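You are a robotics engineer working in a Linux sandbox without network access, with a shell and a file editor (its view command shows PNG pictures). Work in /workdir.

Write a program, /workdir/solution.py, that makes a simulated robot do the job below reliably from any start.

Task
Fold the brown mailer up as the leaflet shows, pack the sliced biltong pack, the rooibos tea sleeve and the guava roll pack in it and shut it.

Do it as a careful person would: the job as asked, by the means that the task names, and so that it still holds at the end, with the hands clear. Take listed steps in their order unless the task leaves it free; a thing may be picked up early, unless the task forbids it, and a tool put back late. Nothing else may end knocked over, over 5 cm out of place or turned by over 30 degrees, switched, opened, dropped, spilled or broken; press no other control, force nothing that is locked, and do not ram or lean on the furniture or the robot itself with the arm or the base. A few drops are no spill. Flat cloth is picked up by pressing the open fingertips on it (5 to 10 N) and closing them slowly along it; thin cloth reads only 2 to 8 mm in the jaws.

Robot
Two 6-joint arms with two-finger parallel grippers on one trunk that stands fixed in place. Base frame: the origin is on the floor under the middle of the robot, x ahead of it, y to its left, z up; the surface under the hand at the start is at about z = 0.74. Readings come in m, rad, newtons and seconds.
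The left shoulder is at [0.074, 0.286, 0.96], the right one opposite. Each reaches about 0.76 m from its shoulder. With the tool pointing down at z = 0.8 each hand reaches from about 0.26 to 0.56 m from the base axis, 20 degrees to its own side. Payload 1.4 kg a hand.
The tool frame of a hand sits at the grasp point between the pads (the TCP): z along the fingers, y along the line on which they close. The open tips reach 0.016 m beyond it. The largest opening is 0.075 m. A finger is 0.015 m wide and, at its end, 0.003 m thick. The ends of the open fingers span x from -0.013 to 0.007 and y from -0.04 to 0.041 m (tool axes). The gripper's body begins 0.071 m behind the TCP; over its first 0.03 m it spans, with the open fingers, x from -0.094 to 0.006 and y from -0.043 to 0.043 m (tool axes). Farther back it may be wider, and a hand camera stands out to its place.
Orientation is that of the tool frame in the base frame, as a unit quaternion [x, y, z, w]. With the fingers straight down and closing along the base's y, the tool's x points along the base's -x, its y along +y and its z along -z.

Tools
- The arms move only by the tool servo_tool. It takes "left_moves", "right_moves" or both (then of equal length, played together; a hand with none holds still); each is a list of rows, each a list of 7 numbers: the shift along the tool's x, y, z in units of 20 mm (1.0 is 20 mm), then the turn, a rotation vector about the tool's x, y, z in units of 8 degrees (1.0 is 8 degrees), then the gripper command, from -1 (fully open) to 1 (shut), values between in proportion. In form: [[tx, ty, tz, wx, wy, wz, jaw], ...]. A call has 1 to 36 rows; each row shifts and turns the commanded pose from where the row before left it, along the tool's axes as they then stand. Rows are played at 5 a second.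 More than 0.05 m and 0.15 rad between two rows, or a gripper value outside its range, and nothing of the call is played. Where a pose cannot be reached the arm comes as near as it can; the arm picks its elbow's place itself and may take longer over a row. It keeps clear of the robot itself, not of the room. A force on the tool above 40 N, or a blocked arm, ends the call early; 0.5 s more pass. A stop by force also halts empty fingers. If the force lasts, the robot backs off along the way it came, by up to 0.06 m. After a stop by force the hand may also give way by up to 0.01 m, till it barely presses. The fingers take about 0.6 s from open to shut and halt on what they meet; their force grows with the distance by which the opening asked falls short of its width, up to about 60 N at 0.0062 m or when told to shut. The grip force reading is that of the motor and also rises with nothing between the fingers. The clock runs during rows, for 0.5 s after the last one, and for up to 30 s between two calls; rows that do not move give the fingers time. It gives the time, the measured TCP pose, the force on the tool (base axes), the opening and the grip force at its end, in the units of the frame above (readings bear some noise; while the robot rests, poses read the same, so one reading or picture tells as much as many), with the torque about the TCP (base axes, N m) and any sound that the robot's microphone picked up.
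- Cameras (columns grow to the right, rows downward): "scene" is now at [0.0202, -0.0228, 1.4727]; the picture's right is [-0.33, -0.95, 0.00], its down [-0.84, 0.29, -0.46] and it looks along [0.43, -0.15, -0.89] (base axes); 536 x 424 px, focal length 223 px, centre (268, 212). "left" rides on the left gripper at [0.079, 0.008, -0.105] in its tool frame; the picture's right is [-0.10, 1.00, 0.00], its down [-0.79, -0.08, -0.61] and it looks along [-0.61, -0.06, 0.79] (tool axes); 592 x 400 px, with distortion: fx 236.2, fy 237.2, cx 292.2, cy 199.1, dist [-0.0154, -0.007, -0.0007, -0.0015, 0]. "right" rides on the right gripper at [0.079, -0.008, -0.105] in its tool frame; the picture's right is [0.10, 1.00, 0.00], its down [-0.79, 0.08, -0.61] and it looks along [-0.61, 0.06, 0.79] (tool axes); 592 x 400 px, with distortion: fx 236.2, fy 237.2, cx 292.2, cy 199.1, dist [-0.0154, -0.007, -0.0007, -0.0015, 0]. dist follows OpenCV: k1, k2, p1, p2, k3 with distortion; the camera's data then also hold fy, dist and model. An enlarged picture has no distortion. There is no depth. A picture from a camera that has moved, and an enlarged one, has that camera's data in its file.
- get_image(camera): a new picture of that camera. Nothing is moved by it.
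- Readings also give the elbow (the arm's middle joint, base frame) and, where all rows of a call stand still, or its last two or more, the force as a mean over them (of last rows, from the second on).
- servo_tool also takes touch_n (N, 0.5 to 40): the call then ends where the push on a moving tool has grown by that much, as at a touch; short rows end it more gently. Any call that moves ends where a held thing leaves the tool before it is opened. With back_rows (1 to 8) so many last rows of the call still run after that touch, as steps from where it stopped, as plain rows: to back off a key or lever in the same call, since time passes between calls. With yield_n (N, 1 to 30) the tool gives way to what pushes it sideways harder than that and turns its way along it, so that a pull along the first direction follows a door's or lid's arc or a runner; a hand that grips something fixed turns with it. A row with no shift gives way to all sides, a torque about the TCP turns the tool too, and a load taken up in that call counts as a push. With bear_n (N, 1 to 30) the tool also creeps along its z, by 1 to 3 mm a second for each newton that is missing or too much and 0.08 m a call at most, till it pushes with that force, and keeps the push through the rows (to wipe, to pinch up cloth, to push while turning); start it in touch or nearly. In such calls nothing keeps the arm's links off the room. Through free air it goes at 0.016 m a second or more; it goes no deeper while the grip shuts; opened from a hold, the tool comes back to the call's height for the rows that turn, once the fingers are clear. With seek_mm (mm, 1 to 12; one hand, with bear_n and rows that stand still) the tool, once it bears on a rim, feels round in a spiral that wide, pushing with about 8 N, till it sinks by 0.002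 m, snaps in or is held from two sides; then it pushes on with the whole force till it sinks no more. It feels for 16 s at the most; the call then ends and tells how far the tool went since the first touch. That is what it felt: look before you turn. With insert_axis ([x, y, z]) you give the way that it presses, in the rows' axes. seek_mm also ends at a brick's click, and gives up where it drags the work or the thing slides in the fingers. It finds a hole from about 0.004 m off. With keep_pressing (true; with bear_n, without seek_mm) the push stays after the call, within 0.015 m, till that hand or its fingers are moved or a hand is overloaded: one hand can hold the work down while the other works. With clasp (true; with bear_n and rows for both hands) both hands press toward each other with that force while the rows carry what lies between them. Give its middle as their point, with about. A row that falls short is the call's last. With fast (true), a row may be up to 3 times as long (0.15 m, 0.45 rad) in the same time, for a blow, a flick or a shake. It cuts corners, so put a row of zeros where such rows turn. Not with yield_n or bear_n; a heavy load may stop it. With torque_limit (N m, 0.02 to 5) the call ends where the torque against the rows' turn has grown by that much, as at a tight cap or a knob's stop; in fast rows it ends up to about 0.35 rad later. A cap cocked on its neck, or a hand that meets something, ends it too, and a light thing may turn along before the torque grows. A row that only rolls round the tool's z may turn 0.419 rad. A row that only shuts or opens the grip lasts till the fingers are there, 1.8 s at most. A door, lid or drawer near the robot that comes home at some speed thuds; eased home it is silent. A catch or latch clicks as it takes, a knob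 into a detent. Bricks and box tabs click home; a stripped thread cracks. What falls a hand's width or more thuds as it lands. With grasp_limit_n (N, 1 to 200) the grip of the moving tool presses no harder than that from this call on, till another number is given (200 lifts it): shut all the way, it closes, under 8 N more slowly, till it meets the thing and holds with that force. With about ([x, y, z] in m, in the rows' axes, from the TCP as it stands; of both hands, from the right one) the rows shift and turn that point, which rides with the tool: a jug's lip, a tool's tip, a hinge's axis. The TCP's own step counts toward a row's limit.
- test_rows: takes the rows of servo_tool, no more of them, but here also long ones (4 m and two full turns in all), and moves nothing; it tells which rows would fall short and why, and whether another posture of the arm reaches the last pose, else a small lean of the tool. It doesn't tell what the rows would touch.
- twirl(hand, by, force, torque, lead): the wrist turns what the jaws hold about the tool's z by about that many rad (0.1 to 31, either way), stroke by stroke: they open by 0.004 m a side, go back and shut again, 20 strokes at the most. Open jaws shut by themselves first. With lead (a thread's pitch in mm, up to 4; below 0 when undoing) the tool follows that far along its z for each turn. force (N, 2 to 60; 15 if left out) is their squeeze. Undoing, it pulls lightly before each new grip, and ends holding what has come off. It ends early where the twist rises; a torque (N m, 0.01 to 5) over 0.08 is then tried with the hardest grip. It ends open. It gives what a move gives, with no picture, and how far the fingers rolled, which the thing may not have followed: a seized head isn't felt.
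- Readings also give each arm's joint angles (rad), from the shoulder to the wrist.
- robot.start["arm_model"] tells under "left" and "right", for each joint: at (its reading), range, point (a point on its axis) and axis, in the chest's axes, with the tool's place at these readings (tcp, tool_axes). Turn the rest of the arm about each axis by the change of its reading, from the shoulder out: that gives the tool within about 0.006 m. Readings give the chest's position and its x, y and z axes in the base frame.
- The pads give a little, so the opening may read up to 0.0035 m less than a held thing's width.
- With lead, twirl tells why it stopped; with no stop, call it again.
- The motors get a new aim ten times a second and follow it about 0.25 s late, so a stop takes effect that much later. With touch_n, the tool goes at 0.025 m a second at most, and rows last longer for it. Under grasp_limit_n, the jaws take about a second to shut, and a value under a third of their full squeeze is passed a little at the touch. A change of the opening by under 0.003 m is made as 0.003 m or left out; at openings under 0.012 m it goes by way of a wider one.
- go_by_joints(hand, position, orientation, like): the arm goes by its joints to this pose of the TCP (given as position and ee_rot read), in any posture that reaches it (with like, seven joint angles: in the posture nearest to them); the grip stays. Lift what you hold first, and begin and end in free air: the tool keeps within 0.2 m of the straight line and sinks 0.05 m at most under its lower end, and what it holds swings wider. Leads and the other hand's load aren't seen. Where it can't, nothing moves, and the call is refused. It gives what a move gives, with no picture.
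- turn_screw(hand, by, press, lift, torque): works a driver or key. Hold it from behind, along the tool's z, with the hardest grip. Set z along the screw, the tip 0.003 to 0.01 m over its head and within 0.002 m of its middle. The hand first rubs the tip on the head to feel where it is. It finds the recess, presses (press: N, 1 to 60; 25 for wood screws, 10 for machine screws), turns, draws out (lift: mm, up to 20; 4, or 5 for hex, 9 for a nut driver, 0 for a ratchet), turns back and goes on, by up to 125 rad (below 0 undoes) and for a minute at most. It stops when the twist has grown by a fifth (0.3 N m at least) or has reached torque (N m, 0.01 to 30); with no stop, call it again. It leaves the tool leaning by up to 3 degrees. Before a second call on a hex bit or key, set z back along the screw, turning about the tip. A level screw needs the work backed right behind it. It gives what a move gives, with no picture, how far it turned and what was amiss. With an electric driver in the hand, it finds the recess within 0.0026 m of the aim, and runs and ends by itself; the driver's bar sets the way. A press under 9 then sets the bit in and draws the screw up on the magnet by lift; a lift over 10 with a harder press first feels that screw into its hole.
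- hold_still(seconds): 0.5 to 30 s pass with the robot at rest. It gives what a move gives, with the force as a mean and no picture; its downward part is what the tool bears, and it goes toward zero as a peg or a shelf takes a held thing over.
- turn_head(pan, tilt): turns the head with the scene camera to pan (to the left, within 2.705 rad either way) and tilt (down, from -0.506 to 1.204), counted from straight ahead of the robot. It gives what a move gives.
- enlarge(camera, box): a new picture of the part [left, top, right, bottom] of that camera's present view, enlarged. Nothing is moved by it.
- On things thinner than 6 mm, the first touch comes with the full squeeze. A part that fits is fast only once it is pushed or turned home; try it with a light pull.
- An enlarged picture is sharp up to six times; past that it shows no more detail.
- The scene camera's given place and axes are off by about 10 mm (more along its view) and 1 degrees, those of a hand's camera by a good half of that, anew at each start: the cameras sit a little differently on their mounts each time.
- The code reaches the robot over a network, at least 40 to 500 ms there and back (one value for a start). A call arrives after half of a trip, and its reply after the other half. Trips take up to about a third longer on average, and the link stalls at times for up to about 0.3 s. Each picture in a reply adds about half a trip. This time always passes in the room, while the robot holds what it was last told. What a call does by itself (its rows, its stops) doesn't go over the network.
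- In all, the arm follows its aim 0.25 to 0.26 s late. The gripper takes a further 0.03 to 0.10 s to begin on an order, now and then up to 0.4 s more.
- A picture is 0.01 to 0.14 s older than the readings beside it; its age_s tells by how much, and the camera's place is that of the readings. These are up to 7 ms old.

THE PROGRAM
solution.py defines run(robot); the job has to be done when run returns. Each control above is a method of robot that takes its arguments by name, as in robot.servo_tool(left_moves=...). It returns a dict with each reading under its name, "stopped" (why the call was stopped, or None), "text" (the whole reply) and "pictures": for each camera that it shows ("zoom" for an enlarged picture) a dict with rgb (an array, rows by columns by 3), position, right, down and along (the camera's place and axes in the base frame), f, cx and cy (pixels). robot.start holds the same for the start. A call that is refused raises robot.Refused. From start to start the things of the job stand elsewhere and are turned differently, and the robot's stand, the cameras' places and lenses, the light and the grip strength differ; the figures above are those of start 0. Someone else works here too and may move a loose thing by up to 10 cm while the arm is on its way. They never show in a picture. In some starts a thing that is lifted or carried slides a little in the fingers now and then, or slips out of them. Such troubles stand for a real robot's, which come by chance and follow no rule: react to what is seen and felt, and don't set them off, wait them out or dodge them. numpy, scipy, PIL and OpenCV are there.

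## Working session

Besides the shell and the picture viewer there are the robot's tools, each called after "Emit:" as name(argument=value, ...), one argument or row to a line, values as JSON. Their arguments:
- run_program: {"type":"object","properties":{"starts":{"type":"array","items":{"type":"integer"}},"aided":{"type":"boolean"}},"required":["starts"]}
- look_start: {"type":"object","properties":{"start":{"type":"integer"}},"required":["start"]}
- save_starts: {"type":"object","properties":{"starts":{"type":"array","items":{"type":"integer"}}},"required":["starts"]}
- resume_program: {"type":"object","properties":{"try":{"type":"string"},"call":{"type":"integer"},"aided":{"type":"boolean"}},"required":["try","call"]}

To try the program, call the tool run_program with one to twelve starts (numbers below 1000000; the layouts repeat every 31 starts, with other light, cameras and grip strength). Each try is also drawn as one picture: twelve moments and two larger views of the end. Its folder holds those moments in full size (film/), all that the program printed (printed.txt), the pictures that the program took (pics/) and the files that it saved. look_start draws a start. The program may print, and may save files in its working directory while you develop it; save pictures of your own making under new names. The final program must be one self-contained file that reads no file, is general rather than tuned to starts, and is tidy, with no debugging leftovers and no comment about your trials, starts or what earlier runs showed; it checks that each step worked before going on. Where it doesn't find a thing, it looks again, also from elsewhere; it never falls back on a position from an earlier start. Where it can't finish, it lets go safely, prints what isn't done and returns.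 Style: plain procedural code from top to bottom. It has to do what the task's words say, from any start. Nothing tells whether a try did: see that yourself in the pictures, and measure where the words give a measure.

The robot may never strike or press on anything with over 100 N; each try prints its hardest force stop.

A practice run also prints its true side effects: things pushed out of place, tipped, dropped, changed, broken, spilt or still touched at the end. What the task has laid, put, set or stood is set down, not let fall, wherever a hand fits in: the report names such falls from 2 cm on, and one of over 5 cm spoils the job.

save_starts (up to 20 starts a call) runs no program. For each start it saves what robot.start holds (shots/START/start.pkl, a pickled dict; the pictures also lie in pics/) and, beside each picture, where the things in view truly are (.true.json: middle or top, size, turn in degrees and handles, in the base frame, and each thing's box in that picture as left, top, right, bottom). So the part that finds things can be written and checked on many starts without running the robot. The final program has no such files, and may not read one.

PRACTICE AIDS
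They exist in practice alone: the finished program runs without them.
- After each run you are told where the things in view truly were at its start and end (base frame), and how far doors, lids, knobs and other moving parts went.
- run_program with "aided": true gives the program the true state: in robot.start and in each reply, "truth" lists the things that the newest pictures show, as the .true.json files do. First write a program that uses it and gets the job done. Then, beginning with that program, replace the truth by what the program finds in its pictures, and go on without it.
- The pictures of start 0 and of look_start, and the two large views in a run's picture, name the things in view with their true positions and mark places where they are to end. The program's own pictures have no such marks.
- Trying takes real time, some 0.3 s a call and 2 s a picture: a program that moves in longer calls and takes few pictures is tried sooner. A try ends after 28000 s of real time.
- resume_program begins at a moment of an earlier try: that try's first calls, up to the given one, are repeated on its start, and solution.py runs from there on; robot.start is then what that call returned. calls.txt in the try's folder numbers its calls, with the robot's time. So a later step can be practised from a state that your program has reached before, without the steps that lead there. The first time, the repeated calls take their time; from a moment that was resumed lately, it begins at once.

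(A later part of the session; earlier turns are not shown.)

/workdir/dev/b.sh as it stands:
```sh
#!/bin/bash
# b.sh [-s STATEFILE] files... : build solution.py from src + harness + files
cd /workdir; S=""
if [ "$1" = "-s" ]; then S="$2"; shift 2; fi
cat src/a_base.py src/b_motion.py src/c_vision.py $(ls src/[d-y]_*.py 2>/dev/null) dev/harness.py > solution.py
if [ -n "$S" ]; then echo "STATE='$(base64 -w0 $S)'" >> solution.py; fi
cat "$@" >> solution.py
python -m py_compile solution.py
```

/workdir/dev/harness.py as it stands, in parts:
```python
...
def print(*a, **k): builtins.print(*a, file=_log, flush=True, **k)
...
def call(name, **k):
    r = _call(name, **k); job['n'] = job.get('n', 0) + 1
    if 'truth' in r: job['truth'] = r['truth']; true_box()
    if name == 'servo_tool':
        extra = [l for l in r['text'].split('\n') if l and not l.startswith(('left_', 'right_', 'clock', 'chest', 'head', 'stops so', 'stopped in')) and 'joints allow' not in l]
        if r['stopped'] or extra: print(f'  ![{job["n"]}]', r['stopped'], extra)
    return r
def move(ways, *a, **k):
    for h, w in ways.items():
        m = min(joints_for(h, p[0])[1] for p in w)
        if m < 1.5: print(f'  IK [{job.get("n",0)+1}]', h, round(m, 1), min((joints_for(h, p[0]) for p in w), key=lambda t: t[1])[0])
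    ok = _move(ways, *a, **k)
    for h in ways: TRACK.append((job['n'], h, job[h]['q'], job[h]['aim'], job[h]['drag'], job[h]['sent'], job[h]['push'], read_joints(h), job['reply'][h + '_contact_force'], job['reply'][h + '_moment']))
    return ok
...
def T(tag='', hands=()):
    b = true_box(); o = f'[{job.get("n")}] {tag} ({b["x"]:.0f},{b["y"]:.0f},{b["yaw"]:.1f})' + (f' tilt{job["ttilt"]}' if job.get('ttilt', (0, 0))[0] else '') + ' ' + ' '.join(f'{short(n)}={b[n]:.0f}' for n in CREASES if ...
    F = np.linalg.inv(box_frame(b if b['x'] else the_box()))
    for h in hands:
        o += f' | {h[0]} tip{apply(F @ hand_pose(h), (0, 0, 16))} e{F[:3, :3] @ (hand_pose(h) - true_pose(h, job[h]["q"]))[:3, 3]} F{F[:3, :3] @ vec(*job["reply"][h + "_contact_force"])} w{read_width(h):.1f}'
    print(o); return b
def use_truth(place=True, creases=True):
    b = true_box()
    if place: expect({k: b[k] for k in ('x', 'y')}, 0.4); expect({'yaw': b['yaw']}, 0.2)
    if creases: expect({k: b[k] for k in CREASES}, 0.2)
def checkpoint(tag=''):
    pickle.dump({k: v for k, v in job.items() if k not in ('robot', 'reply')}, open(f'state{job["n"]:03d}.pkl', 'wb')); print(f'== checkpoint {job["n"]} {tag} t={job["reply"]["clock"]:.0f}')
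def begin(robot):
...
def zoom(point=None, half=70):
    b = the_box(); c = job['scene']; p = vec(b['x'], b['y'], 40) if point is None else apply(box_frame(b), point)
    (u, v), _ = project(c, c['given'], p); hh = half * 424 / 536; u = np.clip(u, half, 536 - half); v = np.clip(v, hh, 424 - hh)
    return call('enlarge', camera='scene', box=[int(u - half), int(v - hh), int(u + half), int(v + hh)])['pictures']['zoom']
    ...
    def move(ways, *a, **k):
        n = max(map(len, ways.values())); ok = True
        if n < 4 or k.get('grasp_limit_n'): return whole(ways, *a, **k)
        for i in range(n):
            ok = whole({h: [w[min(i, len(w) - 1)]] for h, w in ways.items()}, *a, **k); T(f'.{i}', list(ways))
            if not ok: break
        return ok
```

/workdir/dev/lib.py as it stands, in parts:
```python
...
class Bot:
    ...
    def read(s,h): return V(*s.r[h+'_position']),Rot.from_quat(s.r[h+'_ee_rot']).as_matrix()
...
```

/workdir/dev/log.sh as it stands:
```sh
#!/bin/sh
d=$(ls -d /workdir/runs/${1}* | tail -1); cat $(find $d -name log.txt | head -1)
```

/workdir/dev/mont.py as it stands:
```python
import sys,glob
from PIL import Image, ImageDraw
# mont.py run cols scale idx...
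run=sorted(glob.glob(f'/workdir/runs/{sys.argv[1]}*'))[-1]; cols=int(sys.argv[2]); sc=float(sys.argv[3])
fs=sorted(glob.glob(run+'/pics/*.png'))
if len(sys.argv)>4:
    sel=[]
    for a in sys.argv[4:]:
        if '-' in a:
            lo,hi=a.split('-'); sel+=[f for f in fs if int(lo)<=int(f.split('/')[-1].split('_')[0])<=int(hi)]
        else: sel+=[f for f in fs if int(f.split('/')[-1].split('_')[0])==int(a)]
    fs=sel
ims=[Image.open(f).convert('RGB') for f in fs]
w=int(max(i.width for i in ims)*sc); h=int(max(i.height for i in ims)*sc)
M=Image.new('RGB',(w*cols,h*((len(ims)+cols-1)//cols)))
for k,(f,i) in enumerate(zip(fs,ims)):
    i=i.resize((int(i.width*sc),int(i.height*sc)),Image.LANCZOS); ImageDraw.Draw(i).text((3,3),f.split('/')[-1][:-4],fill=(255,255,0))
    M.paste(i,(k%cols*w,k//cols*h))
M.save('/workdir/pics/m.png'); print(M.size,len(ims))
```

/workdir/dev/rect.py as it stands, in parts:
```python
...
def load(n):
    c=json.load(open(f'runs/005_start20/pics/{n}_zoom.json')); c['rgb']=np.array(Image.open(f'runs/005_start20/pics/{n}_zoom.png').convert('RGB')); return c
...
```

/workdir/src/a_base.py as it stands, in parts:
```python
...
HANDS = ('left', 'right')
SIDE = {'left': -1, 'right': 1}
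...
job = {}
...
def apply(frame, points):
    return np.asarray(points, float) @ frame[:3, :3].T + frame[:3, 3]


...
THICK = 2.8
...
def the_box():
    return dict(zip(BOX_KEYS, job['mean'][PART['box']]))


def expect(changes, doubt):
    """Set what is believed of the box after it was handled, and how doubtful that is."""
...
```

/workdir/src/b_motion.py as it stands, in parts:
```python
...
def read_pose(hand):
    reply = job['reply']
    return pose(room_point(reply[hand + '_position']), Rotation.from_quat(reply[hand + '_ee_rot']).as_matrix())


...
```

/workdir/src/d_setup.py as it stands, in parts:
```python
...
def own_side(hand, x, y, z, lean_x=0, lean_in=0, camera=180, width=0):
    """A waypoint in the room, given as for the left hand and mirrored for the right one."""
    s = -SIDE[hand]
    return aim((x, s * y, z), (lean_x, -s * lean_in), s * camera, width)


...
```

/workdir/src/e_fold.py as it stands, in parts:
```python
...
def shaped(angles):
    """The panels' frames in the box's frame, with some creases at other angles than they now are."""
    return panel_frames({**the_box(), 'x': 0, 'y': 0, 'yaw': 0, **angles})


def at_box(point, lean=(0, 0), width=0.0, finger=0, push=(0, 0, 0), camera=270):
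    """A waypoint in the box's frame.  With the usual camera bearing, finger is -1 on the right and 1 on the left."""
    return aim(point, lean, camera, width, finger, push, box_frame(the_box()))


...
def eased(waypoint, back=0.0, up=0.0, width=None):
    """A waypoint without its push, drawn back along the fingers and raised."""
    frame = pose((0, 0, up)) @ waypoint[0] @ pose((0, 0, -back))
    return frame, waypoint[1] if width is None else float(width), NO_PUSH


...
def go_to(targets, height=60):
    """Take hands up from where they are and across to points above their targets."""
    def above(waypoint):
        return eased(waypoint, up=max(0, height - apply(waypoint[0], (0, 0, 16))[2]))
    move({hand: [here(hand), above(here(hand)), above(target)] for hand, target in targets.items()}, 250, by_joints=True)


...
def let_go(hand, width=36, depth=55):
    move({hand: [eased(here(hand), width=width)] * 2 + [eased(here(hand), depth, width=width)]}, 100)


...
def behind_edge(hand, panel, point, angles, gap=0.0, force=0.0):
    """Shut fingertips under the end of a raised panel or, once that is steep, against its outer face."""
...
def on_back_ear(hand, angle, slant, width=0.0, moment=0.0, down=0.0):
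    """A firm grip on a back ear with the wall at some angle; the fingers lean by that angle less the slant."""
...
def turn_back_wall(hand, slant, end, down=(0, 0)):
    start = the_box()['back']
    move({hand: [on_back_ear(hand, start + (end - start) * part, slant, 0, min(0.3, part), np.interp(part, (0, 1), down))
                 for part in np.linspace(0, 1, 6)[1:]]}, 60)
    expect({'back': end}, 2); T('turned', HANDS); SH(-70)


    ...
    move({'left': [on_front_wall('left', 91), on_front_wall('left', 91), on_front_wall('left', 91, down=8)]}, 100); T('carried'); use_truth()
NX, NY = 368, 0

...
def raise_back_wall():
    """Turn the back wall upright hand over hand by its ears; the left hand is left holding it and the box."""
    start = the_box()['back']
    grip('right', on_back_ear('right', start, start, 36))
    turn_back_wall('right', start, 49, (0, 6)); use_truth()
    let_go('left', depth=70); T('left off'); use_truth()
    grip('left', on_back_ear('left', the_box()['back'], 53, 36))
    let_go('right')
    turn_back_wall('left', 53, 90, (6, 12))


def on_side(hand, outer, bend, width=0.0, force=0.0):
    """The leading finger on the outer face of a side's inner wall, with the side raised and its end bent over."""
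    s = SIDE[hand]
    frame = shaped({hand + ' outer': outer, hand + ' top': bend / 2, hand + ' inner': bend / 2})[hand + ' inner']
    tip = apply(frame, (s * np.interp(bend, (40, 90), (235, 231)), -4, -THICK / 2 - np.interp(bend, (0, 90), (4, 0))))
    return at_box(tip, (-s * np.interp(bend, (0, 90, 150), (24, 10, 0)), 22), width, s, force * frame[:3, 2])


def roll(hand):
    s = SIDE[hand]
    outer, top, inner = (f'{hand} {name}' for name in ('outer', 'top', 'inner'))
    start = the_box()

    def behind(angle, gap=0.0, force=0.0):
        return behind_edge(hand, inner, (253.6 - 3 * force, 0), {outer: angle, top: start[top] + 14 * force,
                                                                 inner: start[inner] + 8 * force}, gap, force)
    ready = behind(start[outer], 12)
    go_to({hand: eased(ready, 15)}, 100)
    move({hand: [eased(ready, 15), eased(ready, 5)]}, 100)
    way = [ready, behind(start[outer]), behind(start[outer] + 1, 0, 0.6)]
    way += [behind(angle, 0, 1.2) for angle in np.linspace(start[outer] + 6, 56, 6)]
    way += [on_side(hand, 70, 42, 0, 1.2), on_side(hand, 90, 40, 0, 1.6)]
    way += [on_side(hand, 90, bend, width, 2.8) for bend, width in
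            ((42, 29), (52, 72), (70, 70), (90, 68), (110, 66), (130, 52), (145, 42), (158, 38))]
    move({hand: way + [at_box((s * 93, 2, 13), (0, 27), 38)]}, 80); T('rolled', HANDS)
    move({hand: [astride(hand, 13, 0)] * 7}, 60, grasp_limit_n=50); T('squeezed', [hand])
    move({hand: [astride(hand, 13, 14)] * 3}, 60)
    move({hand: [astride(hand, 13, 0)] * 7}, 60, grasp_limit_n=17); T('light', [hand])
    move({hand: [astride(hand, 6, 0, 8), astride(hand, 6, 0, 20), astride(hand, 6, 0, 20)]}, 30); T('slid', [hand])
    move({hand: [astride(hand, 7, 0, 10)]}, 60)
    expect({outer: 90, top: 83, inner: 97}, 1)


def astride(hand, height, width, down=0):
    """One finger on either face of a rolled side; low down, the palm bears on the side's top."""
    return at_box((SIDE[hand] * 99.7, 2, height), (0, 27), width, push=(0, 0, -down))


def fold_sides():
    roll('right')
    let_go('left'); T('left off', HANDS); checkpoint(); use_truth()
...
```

```bash
cd /workdir && python - <<'E'
import re
p='src/e_fold.py'; t=open(p).read()
i=t.index("def on_side(")
t=t[:i]+'''def on_side(hand, outer, bend, width=0.0, force=0.0):
    """The leading finger on the outer face of a side's inner wall, with the side raised and its end bent over."""
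    s = SIDE[hand]
    frame = shaped({hand + ' outer': outer, hand + ' top': bend * 0.65, hand + ' inner': bend * 0.35})[hand + ' inner']
    tip = apply(frame, (s * 230, -4, -THICK / 2 - np.interp(outer + bend, (70, 100, 180), (7, 4, 0))))
    lean = np.interp(outer + bend, (70, 130, 180, 240), (28, 18, 10, 0))
    return at_box(tip, (-s * lean, 22), width, s, force * frame[:3, 2])


def astride(hand, height, width, down=0):
    """One finger on either face of a rolled side; low down, the palm bears on the side's top."""
    return at_box((SIDE[hand] * 99.7, 2, height), (0, 29), width, push=(0, 0, -down))


def roll(hand):
    s = SIDE[hand]
    outer, top, inner = (f'{hand} {name}' for name in ('outer', 'top', 'inner'))
    start = the_box()

    def behind(angle, gap=0.0, force=0.0):
        return behind_edge(hand, inner, (253.6 - 3 * force, 0), {outer: angle, top: start[top] + 14 * force,
                                                                 inner: start[inner] + 8 * force}, gap, force)
    ready = behind(start[outer], 12)
    go_to({hand: eased(ready, 15)}, 100)
    move({hand: [eased(ready, 15), eased(ready, 5)]}, 100)
    way = [ready, behind(start[outer]), behind(start[outer] + 1, 0, 0.6)]
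    way += [behind(start[outer] + angle, 0, 1.2) for angle in (6, 14, 22)]
    way += [on_side(hand, angle, 42, width, 1.2) for angle, width in ((36, 16), (50, 36), (64, 56), (78, 70))]
    move({hand: way}, 70); T('raised', [hand])
    way = [on_side(hand, 90, 42, 70, 1.8)]
    way += [on_side(hand, 90, bend, width, 2.8) for bend, width in
            ((52, 70), (70, 70), (90, 68), (110, 66), (130, 52), (145, 42), (158, 38))]
    move({hand: way + [at_box((s * 93, 2, 13), (0, 29), 38)]}, 70); T('rolled', HANDS)
    move({hand: [astride(hand, 13, 0)] * 7}, 60, grasp_limit_n=50); T('squeezed', [hand])
    for attempt in range(3):
        move({hand: [astride(hand, 13, 14)] * 4}, 60); T('eased', [hand])
        move({hand: [astride(hand, 13, 0)] * 7}, 60, grasp_limit_n=14); T('light', [hand]); print(job['reply'][hand + '_gripper_force'])
        move({hand: [astride(hand, 6, 0, 8), astride(hand, 6, 0, 20), astride(hand, 6, 0, 20)]}, 30); T('slid', [hand])
        if 'click' in job['reply']['text']:
            break
    move({hand: [astride(hand, 8, 0, 8)]}, 60)
    expect({outer: 90, top: 83, inner: 97}, 1)


def fold_sides():
    roll('right')
    let_go('left'); T('left off', HANDS); checkpoint(); use_truth()
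    roll('left'); checkpoint()
    move({hand: [astride(hand, 12, 0), astride(hand, 12, 24), astride(hand, 12, 24)] for hand in HANDS}, 60)

    def on_top(hand, height, width=0, down=0):
        return at_box((SIDE[hand] * 97.5, -12, height), (0, 20), width, push=(0, 0, -down))
    move({hand: [on_top(hand, 95, 24), on_top(hand, 92), on_top(hand, 92), on_top(hand, 78), on_top(hand, 76, 0, 20)]
          for hand in HANDS}, 80, grasp_limit_n=200); T('tops', HANDS)
    move({hand: [on_top(hand, 78), on_top(hand, 110)] for hand in HANDS}, 100); T('free', HANDS)
'''
open(p,'w').write(t)
E
cat > dev/h5.py <<'E'
def run(robot):
    begin(robot); use_truth()
    fold_sides()
    move({h: [own_side(h, 300, 230, 160)] for h in HANDS}, 200); T('away')
    zoom((0,0,80),60)
    checkpoint()
E
dev/b.sh -s runs/054_start29/state094.pkl dev/h5.py
```

```text
(no output)
```

Emit:
resume_program(
  try="054_start29",
  call=94,
  aided=true,
)

```text
start 29: the program ran to its end; ended at 299 s after 24 calls; force stops 0; side effects: home parcel left side is still touched; home parcel left inner is still touched; home parcel flap is still touched; picture: runs/055_start29/film.png
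truly, at the start (base frame, m): brown mailer middle [0.405, -0.014, 0.741], turned -89.0 degrees; sliced biltong pack middle [0.619, 0.365, 0.748], turned -82.0 degrees; brown mailer inside top [0.409, -0.014, 0.743], turned -89.0 degrees; rooibos tea sleeve middle [0.627, -0.298, 0.749], turned 152.0 degrees; guava roll pack middle [0.371, -0.407, 0.748], turned -63.0 degrees; brown mailer left front ear middle [0.306, 0.111, 0.741], turned to -0.0 degrees (shut 90.0, open 0.0); brown mailer left outer wall middle [0.402, 0.126, 0.741], turned to 0.0 degrees (shut 90.0, open 0.0); brown mailer left wall top middle [0.401, 0.165, 0.741], turned to 0.0 degrees (shut 90.0, open 0.0); brown mailer right front ear middle [0.312, -0.144, 0.741], turned to -0.0 degrees (shut 90.0, open 0.0); brown mailer front wall middle [0.308, -0.017, 0.741], turned to 0.0 degrees (shut 90.0, open 0.0); brown mailer left inner wall middle [0.4, 0.205, 0.741], turned to 0.0 degrees (shut 90.0, open 0.0); brown mailer right outer wall middle [0.409, -0.154, 0.741], turned to -0.0 degrees (shut 90.0, open 0.0); brown mailer right wall top middle [0.41, -0.194, 0.741], turned to 0.0 degrees (shut 90.0, open 0.0); brown mailer left back ear middle [0.499, 0.116, 0.741], turned to 0.0 degrees (shut 90.0, open 0.0); brown mailer right inner wall middle [0.411, -0.233, 0.741], turned to 0.0 degrees (shut 90.0, open 0.0); brown mailer back wall middle [0.504, -0.012, 0.741], turned to -0.0 degrees (shut 90.0, open 0.0)
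truly, at the end (base frame, m): brown mailer middle [0.292, 0.153, 0.823], turned -92.0 degrees; rooibos tea sleeve middle [0.627, -0.298, 0.749], turned 152.0 degrees; guava roll pack middle [0.371, -0.407, 0.748], turned -63.0 degrees; brown mailer left front ear middle [0.276, 0.248, 0.878], turned to 89.6 degrees (shut 90.0, open 0.0); brown mailer left inner wall middle [0.309, 0.245, 0.869], turned to 102.1 degrees (shut 90.0, open 0.0); brown mailer left outer wall middle [0.308, 0.252, 0.868], turned to 89.8 degrees (shut 90.0, open 0.0); brown mailer left back ear middle [0.34, 0.249, 0.854], turned to 89.6 degrees (shut 90.0, open 0.0); brown mailer front wall middle [0.248, 0.148, 0.879], turned to 90.5 degrees (shut 90.0, open 0.0); brown mailer left lid wing middle [0.407, 0.258, 0.934], turned to 0.0 degrees (shut 90.0, open 0.0); brown mailer back wall middle [0.364, 0.149, 0.835], turned to 89.0 degrees (shut 90.0, open 0.0); brown mailer lid middle [0.403, 0.14, 0.922], turned to -4.3 degrees (shut 90.0, open 0.0); brown mailer right inner wall middle [0.303, 0.053, 0.849], turned to 97.2 degrees (shut 90.0, open 0.0); brown mailer right front ear middle [0.271, 0.049, 0.858], turned to 89.6 degrees (shut 90.0, open 0.0); brown mailer right wall top middle [0.316, 0.045, 0.882], turned to 82.2 degrees (shut 90.0, open 0.0); brown mailer right outer wall middle [0.303, 0.046, 0.847], turned to 89.7 degrees (shut 90.0, open 0.0); brown mailer right back ear middle [0.334, 0.05, 0.834], turned to 89.6 degrees (shut 90.0, open 0.0)
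truly, parts that move: brown mailer left front ear turns from 90 (shut) to 0 (open) degrees: -0 at the start, -0 to 90 on the way, 89.6 at the end; brown mailer left outer wall turns from 90 (shut) to 0 (open) degrees: 0 at the start, 0 to 90.3 on the way, 89.8 at the end; brown mailer left wall top turns from 90 (shut) to 0 (open) degrees: 0 at the start, 0 to 97.4 on the way, 78.2 at the end; brown mailer right front ear turns from 90 (shut) to 0 (open) degrees: -0 at the start, -0 to 90 on the way, 89.6 at the end; brown mailer front wall turns from 90 (shut) to 0 (open) degrees: 0 at the start, 0 to 92.2 on the way, 90.5 at the end; brown mailer left inner wall turns from 90 (shut) to 0 (open) degrees: 0 at the start, 0 to 107.9 on the way, 102.1 at the end; brown mailer right outer wall turns from 90 (shut) to 0 (open) degrees: -0 at the start, -0 to 90.3 on the way, 89.7 at the end; brown mailer right wall top turns from 90 (shut) to 0 (open) degrees: 0 at the start, 0 to 96.5 on the way, 82.2 at the end
```

```bash
cd /workdir && dev/log.sh 055
```

```text
[97] raised (356,-4,-92.0) front=92 back=89 lid=-5 Lt=14 Li=2 Lfe=88 Lbe=92 Ro=68 Rt=42 Ri=16 Rfe=89 Rbe=89 | r tip[129.6   5.9 111.7] e[-0.9  0.6  0.7] F[ 2.1 -1.1  1.5] w69.4
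[98] rolled (357,-4,-91.7) front=92 back=89 lid=-5 Lt=14 Li=2 Lfe=88 Lbe=92 Ro=89 Rt=96 Ri=59 Rfe=90 Rbe=90 | l tip[-98.4  33.1  34.9] e[ 1.6 -6.2  5.1] F[-0.5 -1.7 13. ] w2.1 | r tip[87.6  8.1 15.7] e[-5.8  1.7  2.6] F[-0.6  1.1  1.2] w38.2
[99] squeezed (357,-3,-91.9) front=92 back=90 lid=-5 Lt=14 Li=2 Lfe=88 Lbe=93 Ro=90 Rt=69 Ri=111 Rfe=90 Rbe=90 | r tip[100.6   8.9  16.1] e[-0.8  1.7  3. ] F[-0.2  0.2  1.6] w8.6
[100] eased (357,-3,-91.9) front=92 back=90 lid=-5 Lt=14 Li=2 Lfe=88 Lbe=93 Ro=90 Rt=69 Ri=108 Rfe=90 Rbe=90 | r tip[100.2   8.6  16.1] e[-1.2  1.5  2.9] F[ 0.3  0.3 -0.5] w13.5
[101] light (358,-3,-91.9) front=92 back=90 lid=-5 Lt=14 Li=2 Lfe=88 Lbe=92 Ro=90 Rt=69 Ri=111 Rfe=90 Rbe=90 | r tip[100.6   7.9  16.1] e[-0.9  1.8  2.9] F[-2.   0.4  0.2] w9.1
13.6
  ![102] None ['heard: click, click']
[102] slid (358,-3,-91.9) front=92 back=90 lid=-5 Lt=14 Li=2 Lfe=88 Lbe=92 Ro=90 Rt=82 Ri=98 Rfe=90 Rbe=90 | r tip[104.7   7.7   8.9] e[2.9 1.6 2.7] F[ 1.8 -1.9 26. ] w9.1
[104] left off (358,-3,-91.7) front=91 back=88 lid=-5 Lt=14 Li=2 Lfe=88 Lbe=90 Ro=90 Rt=83 Ri=98 Rfe=90 Rbe=90 | l tip[-96.6   2.6  76.7] e[ 1.6 -2.7  2.9] F[ 2.   1.6 -1.1] w35.9 | r tip[101.7   8.8   9.7] e[0.2 3.  1.6] F[ 0.7 -2.2  6.7] w9.1
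== checkpoint 104  t=269
[107] raised (357,-3,-91.0) front=91 back=88 Lo=68 Lt=45 Li=13 Lfe=89 Lbe=90 Ro=90 Rt=83 Ri=98 Rfe=90 Rbe=90 | l tip[-125.1    3.2  116.2] e[4.8 2.  5.2] F[-2.2 -3.3  1.8] w69.9
[108] rolled (357,-3,-91.1) front=91 back=88 Lo=89 Lt=97 Li=57 Lfe=90 Lbe=90 Ro=90 Rt=83 Ri=98 Rfe=90 Rbe=90 | l tip[-86.5   5.5  18.4] e[6.3 1.4 5.3] F[-0.3 -0.1  2.3] w38.2 | r tip[101.    8.8   9.7] e[-0.6  3.1  1.6] F[ 0.3 -1.6  7.2] w9.1
[109] squeezed (357,-4,-91.4) front=91 back=88 Lo=90 Lt=72 Li=108 Lfe=90 Lbe=90 Ro=90 Rt=83 Ri=98 Rfe=90 Rbe=90 | l tip[-99.4   6.   18.9] e[1.4 2.2 5.7] F[ 1.1  1.5 -0.1] w8.6
[110] eased (357,-4,-91.4) front=91 back=88 Lo=90 Lt=76 Li=104 Lfe=90 Lbe=90 Ro=90 Rt=83 Ri=98 Rfe=90 Rbe=90 | l tip[-97.9   5.   18.5] e[2.8 1.2 5.4] F[0.7 0.9 0. ] w14.6
[111] light (357,-4,-91.4) front=91 back=88 Lo=90 Lt=77 Li=103 Lfe=90 Lbe=90 Ro=90 Rt=83 Ri=98 Rfe=90 Rbe=90 | l tip[-99.5   4.8  18.5] e[1.3 1.1 5.4] F[ 0.6  1.6 -1. ] w9.1
11.3
  ![112] None ["left hand out of reach, approached as far as the arm can: row 7 (row 7: the arm would meet the robot's body; short by 0.003 m and 0.017 rad)", 'heard: click, click']
[112] slid (357,-4,-91.4) front=90 back=88 Lo=90 Lt=82 Li=99 Lfe=90 Lbe=90 Ro=90 Rt=83 Ri=98 Rfe=90 Rbe=90 | l tip[-99.1   1.5   9.6] e[0. 0. 0.] F[-0.7 -0.9 19.2] w9.4
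  ![113] None ["left hand out of reach, approached as far as the arm can: row 1 (row 1: the arm would meet the robot's body; short by 0.024 m and 0.07 rad)"]
== checkpoint 113  t=290
[115] tops (338,5,-94.0) front=90 back=88 Lo=90 Lt=79 Li=101 Lfe=90 Lbe=90 Ro=90 Rt=82 Ri=97 Rfe=90 Rbe=90 Rw=-2 | l tip[-103.   -37.9   39.4] e[-12.3 -39.5 -35.8] F[ 1.3  4.4 23.3] w8.6 | r tip[104.9   8.1  76. ] e[ 0.5 -4.2  0. ] F[ 1.2 -3.2 22.5] w0.0
[116] free (335,20,-94.0) tilt(6, 13) front=90 back=88 Lo=90 Lt=78 Li=102 Lfe=90 Lbe=90 Ro=90 Rt=82 Ri=97 Rfe=90 Rbe=90 Rw=-2 | l tip[-96.5 -29.6  66. ] e[-19.5 -34.9 -43.2] F[-0.1  0.2 -2.2] w8.6 | r tip[117.5  16.  110.1] e[-1.6 -0.5  0. ] F[-0.3 -0.9 -1. ] w0.0
[117] away (293,153,-90.8) tilt(22, 82) front=90 back=89 lid=-4 Lo=90 Lt=78 Li=102 Lfe=90 Lbe=90 Ro=90 Rt=82 Ri=97 Rfe=90 Rbe=90 Rw=-2
== checkpoint 118  t=298
```

```bash
cd /workdir && python - <<'E'
p='src/e_fold.py'; t=open(p).read()
t=t.replace("NX, NY = 368, 0","NX, NY = 350, 0")
t=t.replace("""    turn_back_wall('left', 53, 90, (6, 12))
""","""    turn_back_wall('left', 53, 90, (6, 3))
    carry_back()
def carry_back():
    expect({'x': 395, 'y': 0, 'yaw': -90}, 3)
    move({'right': [own_side('right', 330, 230, 130)]}, 250, by_joints=True)
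    move({'left': [on_back_ear('left', 90, 53, 0, 0.2), on_back_ear('left', 90, 53, 0, 0.2), on_back_ear('left', 90, 53, 0, 0.3, 12)]}, 80)
""")
open(p,'w').write(t)
E
cat > dev/h5.py <<'E'
def run(robot):
    begin(robot); use_truth()
    carry_back(); T('carried', HANDS); use_truth()
    fold_sides()
    move({h: [own_side(h, 300, 230, 160)] for h in HANDS}, 200); T('away')
    zoom((0,0,80),60)
    checkpoint()
    move({'left': [own_side('left', 300, 260, 100, camera=180)]}, 200)
    p0=read_pose('left'); print(p0[:3,3])
    r=call('servo_tool', left_moves=[[1,0,0,0,0,0,1]]*9); print(read_pose('left')[:3,3], r['clock'])
    r=call('servo_tool', left_moves=[[-1,0,0,0,0,0,1]]*1); print(read_pose('left')[:3,3], r['clock'])
    r=call('servo_tool', left_moves=[[-1,0,0,0,0,0,1]]*8); print(read_pose('left')[:3,3], r['clock'])
E
dev/b.sh -s runs/054_start29/state094.pkl dev/h5.py
```

```text
(no output)
```

Emit:
resume_program(
  try="054_start29",
  call=94,
  aided=true,
)

```text
start 29: the program ran to its end; ended at 310 s after 30 calls; force stops 0; side effects: none; picture: runs/056_start29/film.png
truly, at the start (base frame, m): brown mailer middle [0.405, -0.014, 0.741], turned -89.0 degrees; sliced biltong pack middle [0.619, 0.365, 0.748], turned -82.0 degrees; brown mailer inside top [0.409, -0.014, 0.743], turned -89.0 degrees; rooibos tea sleeve middle [0.627, -0.298, 0.749], turned 152.0 degrees; guava roll pack middle [0.371, -0.407, 0.748], turned -63.0 degrees; brown mailer left front ear middle [0.306, 0.111, 0.741], turned to -0.0 degrees (shut 90.0, open 0.0); brown mailer left outer wall middle [0.402, 0.126, 0.741], turned to 0.0 degrees (shut 90.0, open 0.0); brown mailer left wall top middle [0.401, 0.165, 0.741], turned to 0.0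 degrees (shut 90.0, open 0.0); brown mailer right front ear middle [0.312, -0.144, 0.741], turned to -0.0 degrees (shut 90.0, open 0.0); brown mailer front wall middle [0.308, -0.017, 0.741], turned to 0.0 degrees (shut 90.0, open 0.0); brown mailer left inner wall middle [0.4, 0.205, 0.741], turned to 0.0 degrees (shut 90.0, open 0.0); brown mailer right outer wall middle [0.409, -0.154, 0.741], turned to -0.0 degrees (shut 90.0, open 0.0); brown mailer right wall top middle [0.41, -0.194, 0.741], turned to 0.0 degrees (shut 90.0, open 0.0); brown mailer left back ear middle [0.499, 0.116, 0.741], turned to 0.0 degrees (shut 90.0, open 0.0); brown mailer right inner wall middle [0.411, -0.233, 0.741], turned to 0.0 degrees (shut 90.0, open 0.0); brown mailer back wall middle [0.504, -0.012, 0.741], turned to -0.0 degrees (shut 90.0, open 0.0)
truly, at the end (base frame, m): brown mailer middle [0.398, -0.001, 0.741], turned -92.0 degrees; sliced biltong pack middle [0.619, 0.365, 0.748], turned -82.0 degrees; brown mailer inside top [0.402, -0.001, 0.743], turned -92.0 degrees; rooibos tea sleeve middle [0.627, -0.298, 0.749], turned 152.0 degrees; guava roll pack middle [0.371, -0.407, 0.748], turned -63.0 degrees; brown mailer left lid wing middle [0.466, 0.116, 0.875], turned to 0.0 degrees (shut 90.0, open 0.0); brown mailer left wall top middle [0.402, 0.1, 0.814], turned to 93.5 degrees (shut 90.0, open 0.0); brown mailer left outer wall middle [0.402, 0.103, 0.778], turned to 89.6 degrees (shut 90.0, open 0.0); brown mailer left front ear middle [0.368, 0.101, 0.777], turned to 89.6 degrees (shut 90.0, open 0.0); brown mailer left inner wall middle [0.402, 0.096, 0.778], turned to 85.9 degrees (shut 90.0, open 0.0); brown mailer left back ear middle [0.436, 0.098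, 0.777], turned to 89.6 degrees (shut 90.0, open 0.0); brown mailer right wall top middle [0.394, -0.101, 0.814], turned to 93.1 degrees (shut 90.0, open 0.0); brown mailer right lid wing middle [0.458, -0.122, 0.875], turned to -0.7 degrees (shut 90.0, open 0.0); brown mailer right front ear middle [0.361, -0.099, 0.777], turned to 89.6 degrees (shut 90.0, open 0.0); brown mailer right outer wall middle [0.394, -0.104, 0.778], turned to 89.6 degrees (shut 90.0, open 0.0); brown mailer right inner wall middle [0.395, -0.097, 0.778], turned to 86.4 degrees (shut 90.0, open 0.0)
truly, parts that move: brown mailer left front ear turns from 90 (shut) to 0 (open) degrees: -0 at the start, -0 to 90 on the way, 89.6 at the end; brown mailer left outer wall turns from 90 (shut) to 0 (open) degrees: 0 at the start, 0 to 90.3 on the way, 89.6 at the end; brown mailer left wall top turns from 90 (shut) to 0 (open) degrees: 0 at the start, 0 to 98.1 on the way, 93.5 at the end; brown mailer right front ear turns from 90 (shut) to 0 (open) degrees: -0 at the start, -0 to 90 on the way, 89.6 at the end; brown mailer front wall turns from 90 (shut) to 0 (open) degrees: 0 at the start, 0 to 92.1 on the way, 90 at the end; brown mailer left inner wall turns from 90 (shut) to 0 (open) degrees: 0 at the start, 0 to 105.9 on the way, 85.9 at the end; brown mailer right outer wall turns from 90 (shut) to 0 (open) degrees: -0 at the start, -0 to 90.3 on the way, 89.6 at the end; brown mailer right wall top turns from 90 (shut) to 0 (open) degrees: 0 at the start, 0 to 97.6 on the way, 93.1 at the end
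```

```bash
cd /workdir && dev/log.sh 056 | sed 's/ Lfe=.. Lbe=..//; s/ Rfe=.. Rbe=..//'; python dev/mont.py 056 1 1
```

```text
[96] carried (399,-1,-91.3) front=92 back=90 lid=-5 Lt=14 Li=2 Rt=11 Ri=4 | l tip[-99.9  31.5  33.4] e[ 1.9 -2.   3.5] F[-1.1 -2.3 13.4] w2.1 | r tip[232.  -69.1 123. ] e[ 1.4 -5.2 -7. ] F[ 0.8 -0.4 -0.4] w0.0
[99] raised (396,0,-93.0) front=92 back=90 lid=-5 Lt=14 Li=2 Ro=69 Rt=39 Ri=16 | r tip[130.2   6.  113.2] e[-0.3  0.7  2.2] F[ 1.1 -1.4  1.2] w69.4
[100] rolled (397,0,-92.8) front=92 back=90 lid=-5 Lt=14 Li=2 Ro=89 Rt=98 Ri=56 | l tip[-99.4  31.3  33.5] e[ 2.3 -1.6  3.6] F[-1.8 -2.4 13.3] w2.1 | r tip[88.3 10.3 18.5] e[-5.2  3.7  5.3] F[-0.5  0.2  3.3] w38.0
[101] squeezed (397,1,-92.8) front=92 back=90 lid=-5 Lt=14 Li=2 Ro=90 Rt=69 Ri=111 | r tip[100.2   9.6  18.7] e[-1.1  2.7  5.5] F[-0.8  0.2 -0.2] w8.6
[102] eased (397,1,-92.8) front=92 back=90 lid=-5 Lt=14 Li=2 Ro=90 Rt=69 Ri=110 | r tip[100.2   9.4  18.5] e[-1.1  2.6  5.3] F[ 0.  -0.1 -0.1] w13.5
[103] light (397,1,-92.8) front=92 back=90 lid=-5 Lt=14 Li=2 Ro=90 Rt=70 Ri=110 | r tip[100.3   9.4  18.4] e[-1.   2.6  5.3] F[-1.2  0.6  0.5] w8.8
21.0
  ![104] None ['heard: click, click']
[104] slid (397,1,-92.5) front=92 back=91 lid=-5 Lt=14 Li=2 Ro=90 Rt=80 Ri=100 | r tip[105.1   6.8  13.7] e[3.4 0.4 7.6] F[ 4.4 -6.1 28.3] w9.1
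[106] left off (398,1,-92.6) front=91 back=89 lid=-5 Lt=14 Li=2 Ro=90 Rt=80 Ri=100 | l tip[-98.1  -1.3  75.1] e[ 1.1 -0.6  1.3] F[ 1.3  2.2 -0.8] w36.1 | r tip[101.7   8.8  16.7] e[0.1 3.2 8.5] F[ 2.2 -3.1 10.5] w9.1
== checkpoint 106  t=272
[109] raised (397,1,-92.0) front=91 back=89 Lo=69 Lt=42 Li=13 Ro=90 Rt=81 Ri=100 | l tip[-125.7    2.6  117.3] e[4.2 1.7 6.3] F[-2.6 -1.7  1.8] w69.7
[110] rolled (397,1,-92.1) front=90 back=89 Lo=89 Lt=98 Li=57 Ro=90 Rt=81 Ri=100 | l tip[-87.3   5.4  20.9] e[5.5 1.5 7.8] F[-0.5  1.3  2.8] w35.9 | r tip[101.1   9.3  16.7] e[-0.5  3.5  8.5] F[ 1.9 -3.   9.6] w9.1
[111] squeezed (398,0,-91.9) front=90 back=89 Lo=90 Lt=74 Li=106 Ro=90 Rt=81 Ri=100 | l tip[-99.    5.5  21.8] e[1.6 2.2 8.6] F[-1.   0.6 -0.1] w8.6
[112] eased (398,0,-91.9) front=90 back=89 Lo=90 Lt=77 Li=102 Ro=90 Rt=81 Ri=100 | l tip[-98.8   5.3  21.6] e[1.8 1.9 8.4] F[-0.2 -0.3  0.5] w13.5
[113] light (398,0,-91.9) front=90 back=89 Lo=90 Lt=78 Li=102 Ro=90 Rt=81 Ri=100 | l tip[-99.1   5.2  21.6] e[1.5 1.9 8.4] F[-0.5  1.2 -0.6] w8.8
20.9
  ![114] None ['heard: click, click']
[114] slid (398,0,-91.9) front=90 back=89 Lo=90 Lt=81 Li=100 Ro=90 Rt=81 Ri=100 | l tip[-101.5   -0.9   13. ] e[-0.7 -4.   7. ] F[-0.8 -3.4 26.3] w9.1
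== checkpoint 115  t=295
[117] tops (398,0,-92.0) front=90 back=89 Lo=90 Lt=94 Li=86 Ro=90 Rt=94 Ri=86 | l tip[-96.8 -19.4  74.5] e[ 1.8 -7.9 -1.4] F[-1.1 -2.  20.6] w0.0 | r tip[ 96.2 -16.6  73.9] e[-0.1 -3.5 -2.1] F[ 2.3 -1.2 19.7] w0.0
[118] free (398,-1,-92.0) front=90 back=89 Lo=90 Lt=94 Li=86 Ro=90 Rt=93 Ri=86 | l tip[-98.6 -11.7 113.2] e[ 0.9 -0.8  3.1] F[-0.6 -0.8 -2. ] w0.0 | r tip[ 95.1 -14.6 110.8] e[-0.2 -1.6  0.8] F[-0.5 -0.5 -2.2] w0.0
[119] away (398,-1,-92.0) front=90 back=89 Lo=90 Lt=94 Li=86 Ro=90 Rt=93 Ri=86
== checkpoint 120  t=304
[299.8 257.  119.4]
  ![122] None ["left hand out of reach, approached as far as the arm can: row 5 (row 5: the arm would meet the robot's body; short by 0.019 m and 0.0 rad)"]
[220.1 257.4 115.6] 306.5
[234.3 256.6 115.7] 307.4
[393.9 259.9 120.6] 309.8
(536, 424) 1
```

View /workdir/pics/m.png

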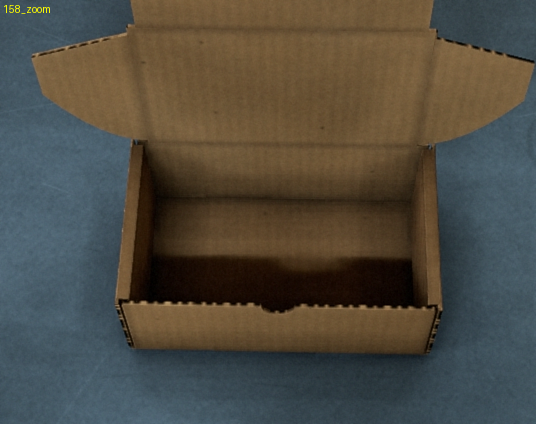

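```bash
cd /workdir && python - <<'E'
import json,glob
t=json.load(open(glob.glob('shots/29/pics/*scene.true.json')[0]))
for k in t['things'][:6]: print(k)
print({k:v for k,v in t.items() if k!='things'})
E
```

```text
{'name': 'brown mailer', 'centre': [0.405, -0.014, 0.741], 'size': [0.206, 0.123, 0.003], 'yaw': -89.0, 'tilt': 0, 'foot_top_z': [0.74, 0.743], 'box': [221, 216, 289, 260]}
{'name': 'sliced biltong pack', 'centre': [0.619, 0.365, 0.748], 'size': [0.14, 0.056, 0.017], 'yaw': -82.0, 'tilt': 0, 'foot_top_z': [0.74, 0.757], 'box': [118, 186, 161, 210]}
{'name': 'brown mailer inside', 'top': [0.409, -0.014, 0.743], 'size': [0.162, 0.096], 'yaw': -89.0}
{'name': 'rooibos tea sleeve', 'centre': [0.627, -0.298, 0.749], 'size': [0.125, 0.054, 0.018], 'yaw': 152.0, 'tilt': 0, 'foot_top_z': [0.74, 0.758]}
{'name': 'guava roll pack', 'centre': [0.371, -0.407, 0.748], 'size': [0.115, 0.044, 0.017], 'yaw': -63.0, 'tilt': 0, 'foot_top_z': [0.74, 0.757], 'box': [357, 213, 393, 243]}
{'name': 'brown mailer left front ear', 'centre': [0.306, 0.111, 0.741], 'handles': [[0.309, 0.133, 0.741]], 'moves': 'turns', 'axis': [1.0, 0.02, 0.0], 'pivot': [0.304, 0.083, 0.741], 'now': -0.0, 'shut_open': [90.0, 0.0], 'box': [206, 261, 226, 284]}
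{'time_s': 0.0}
```

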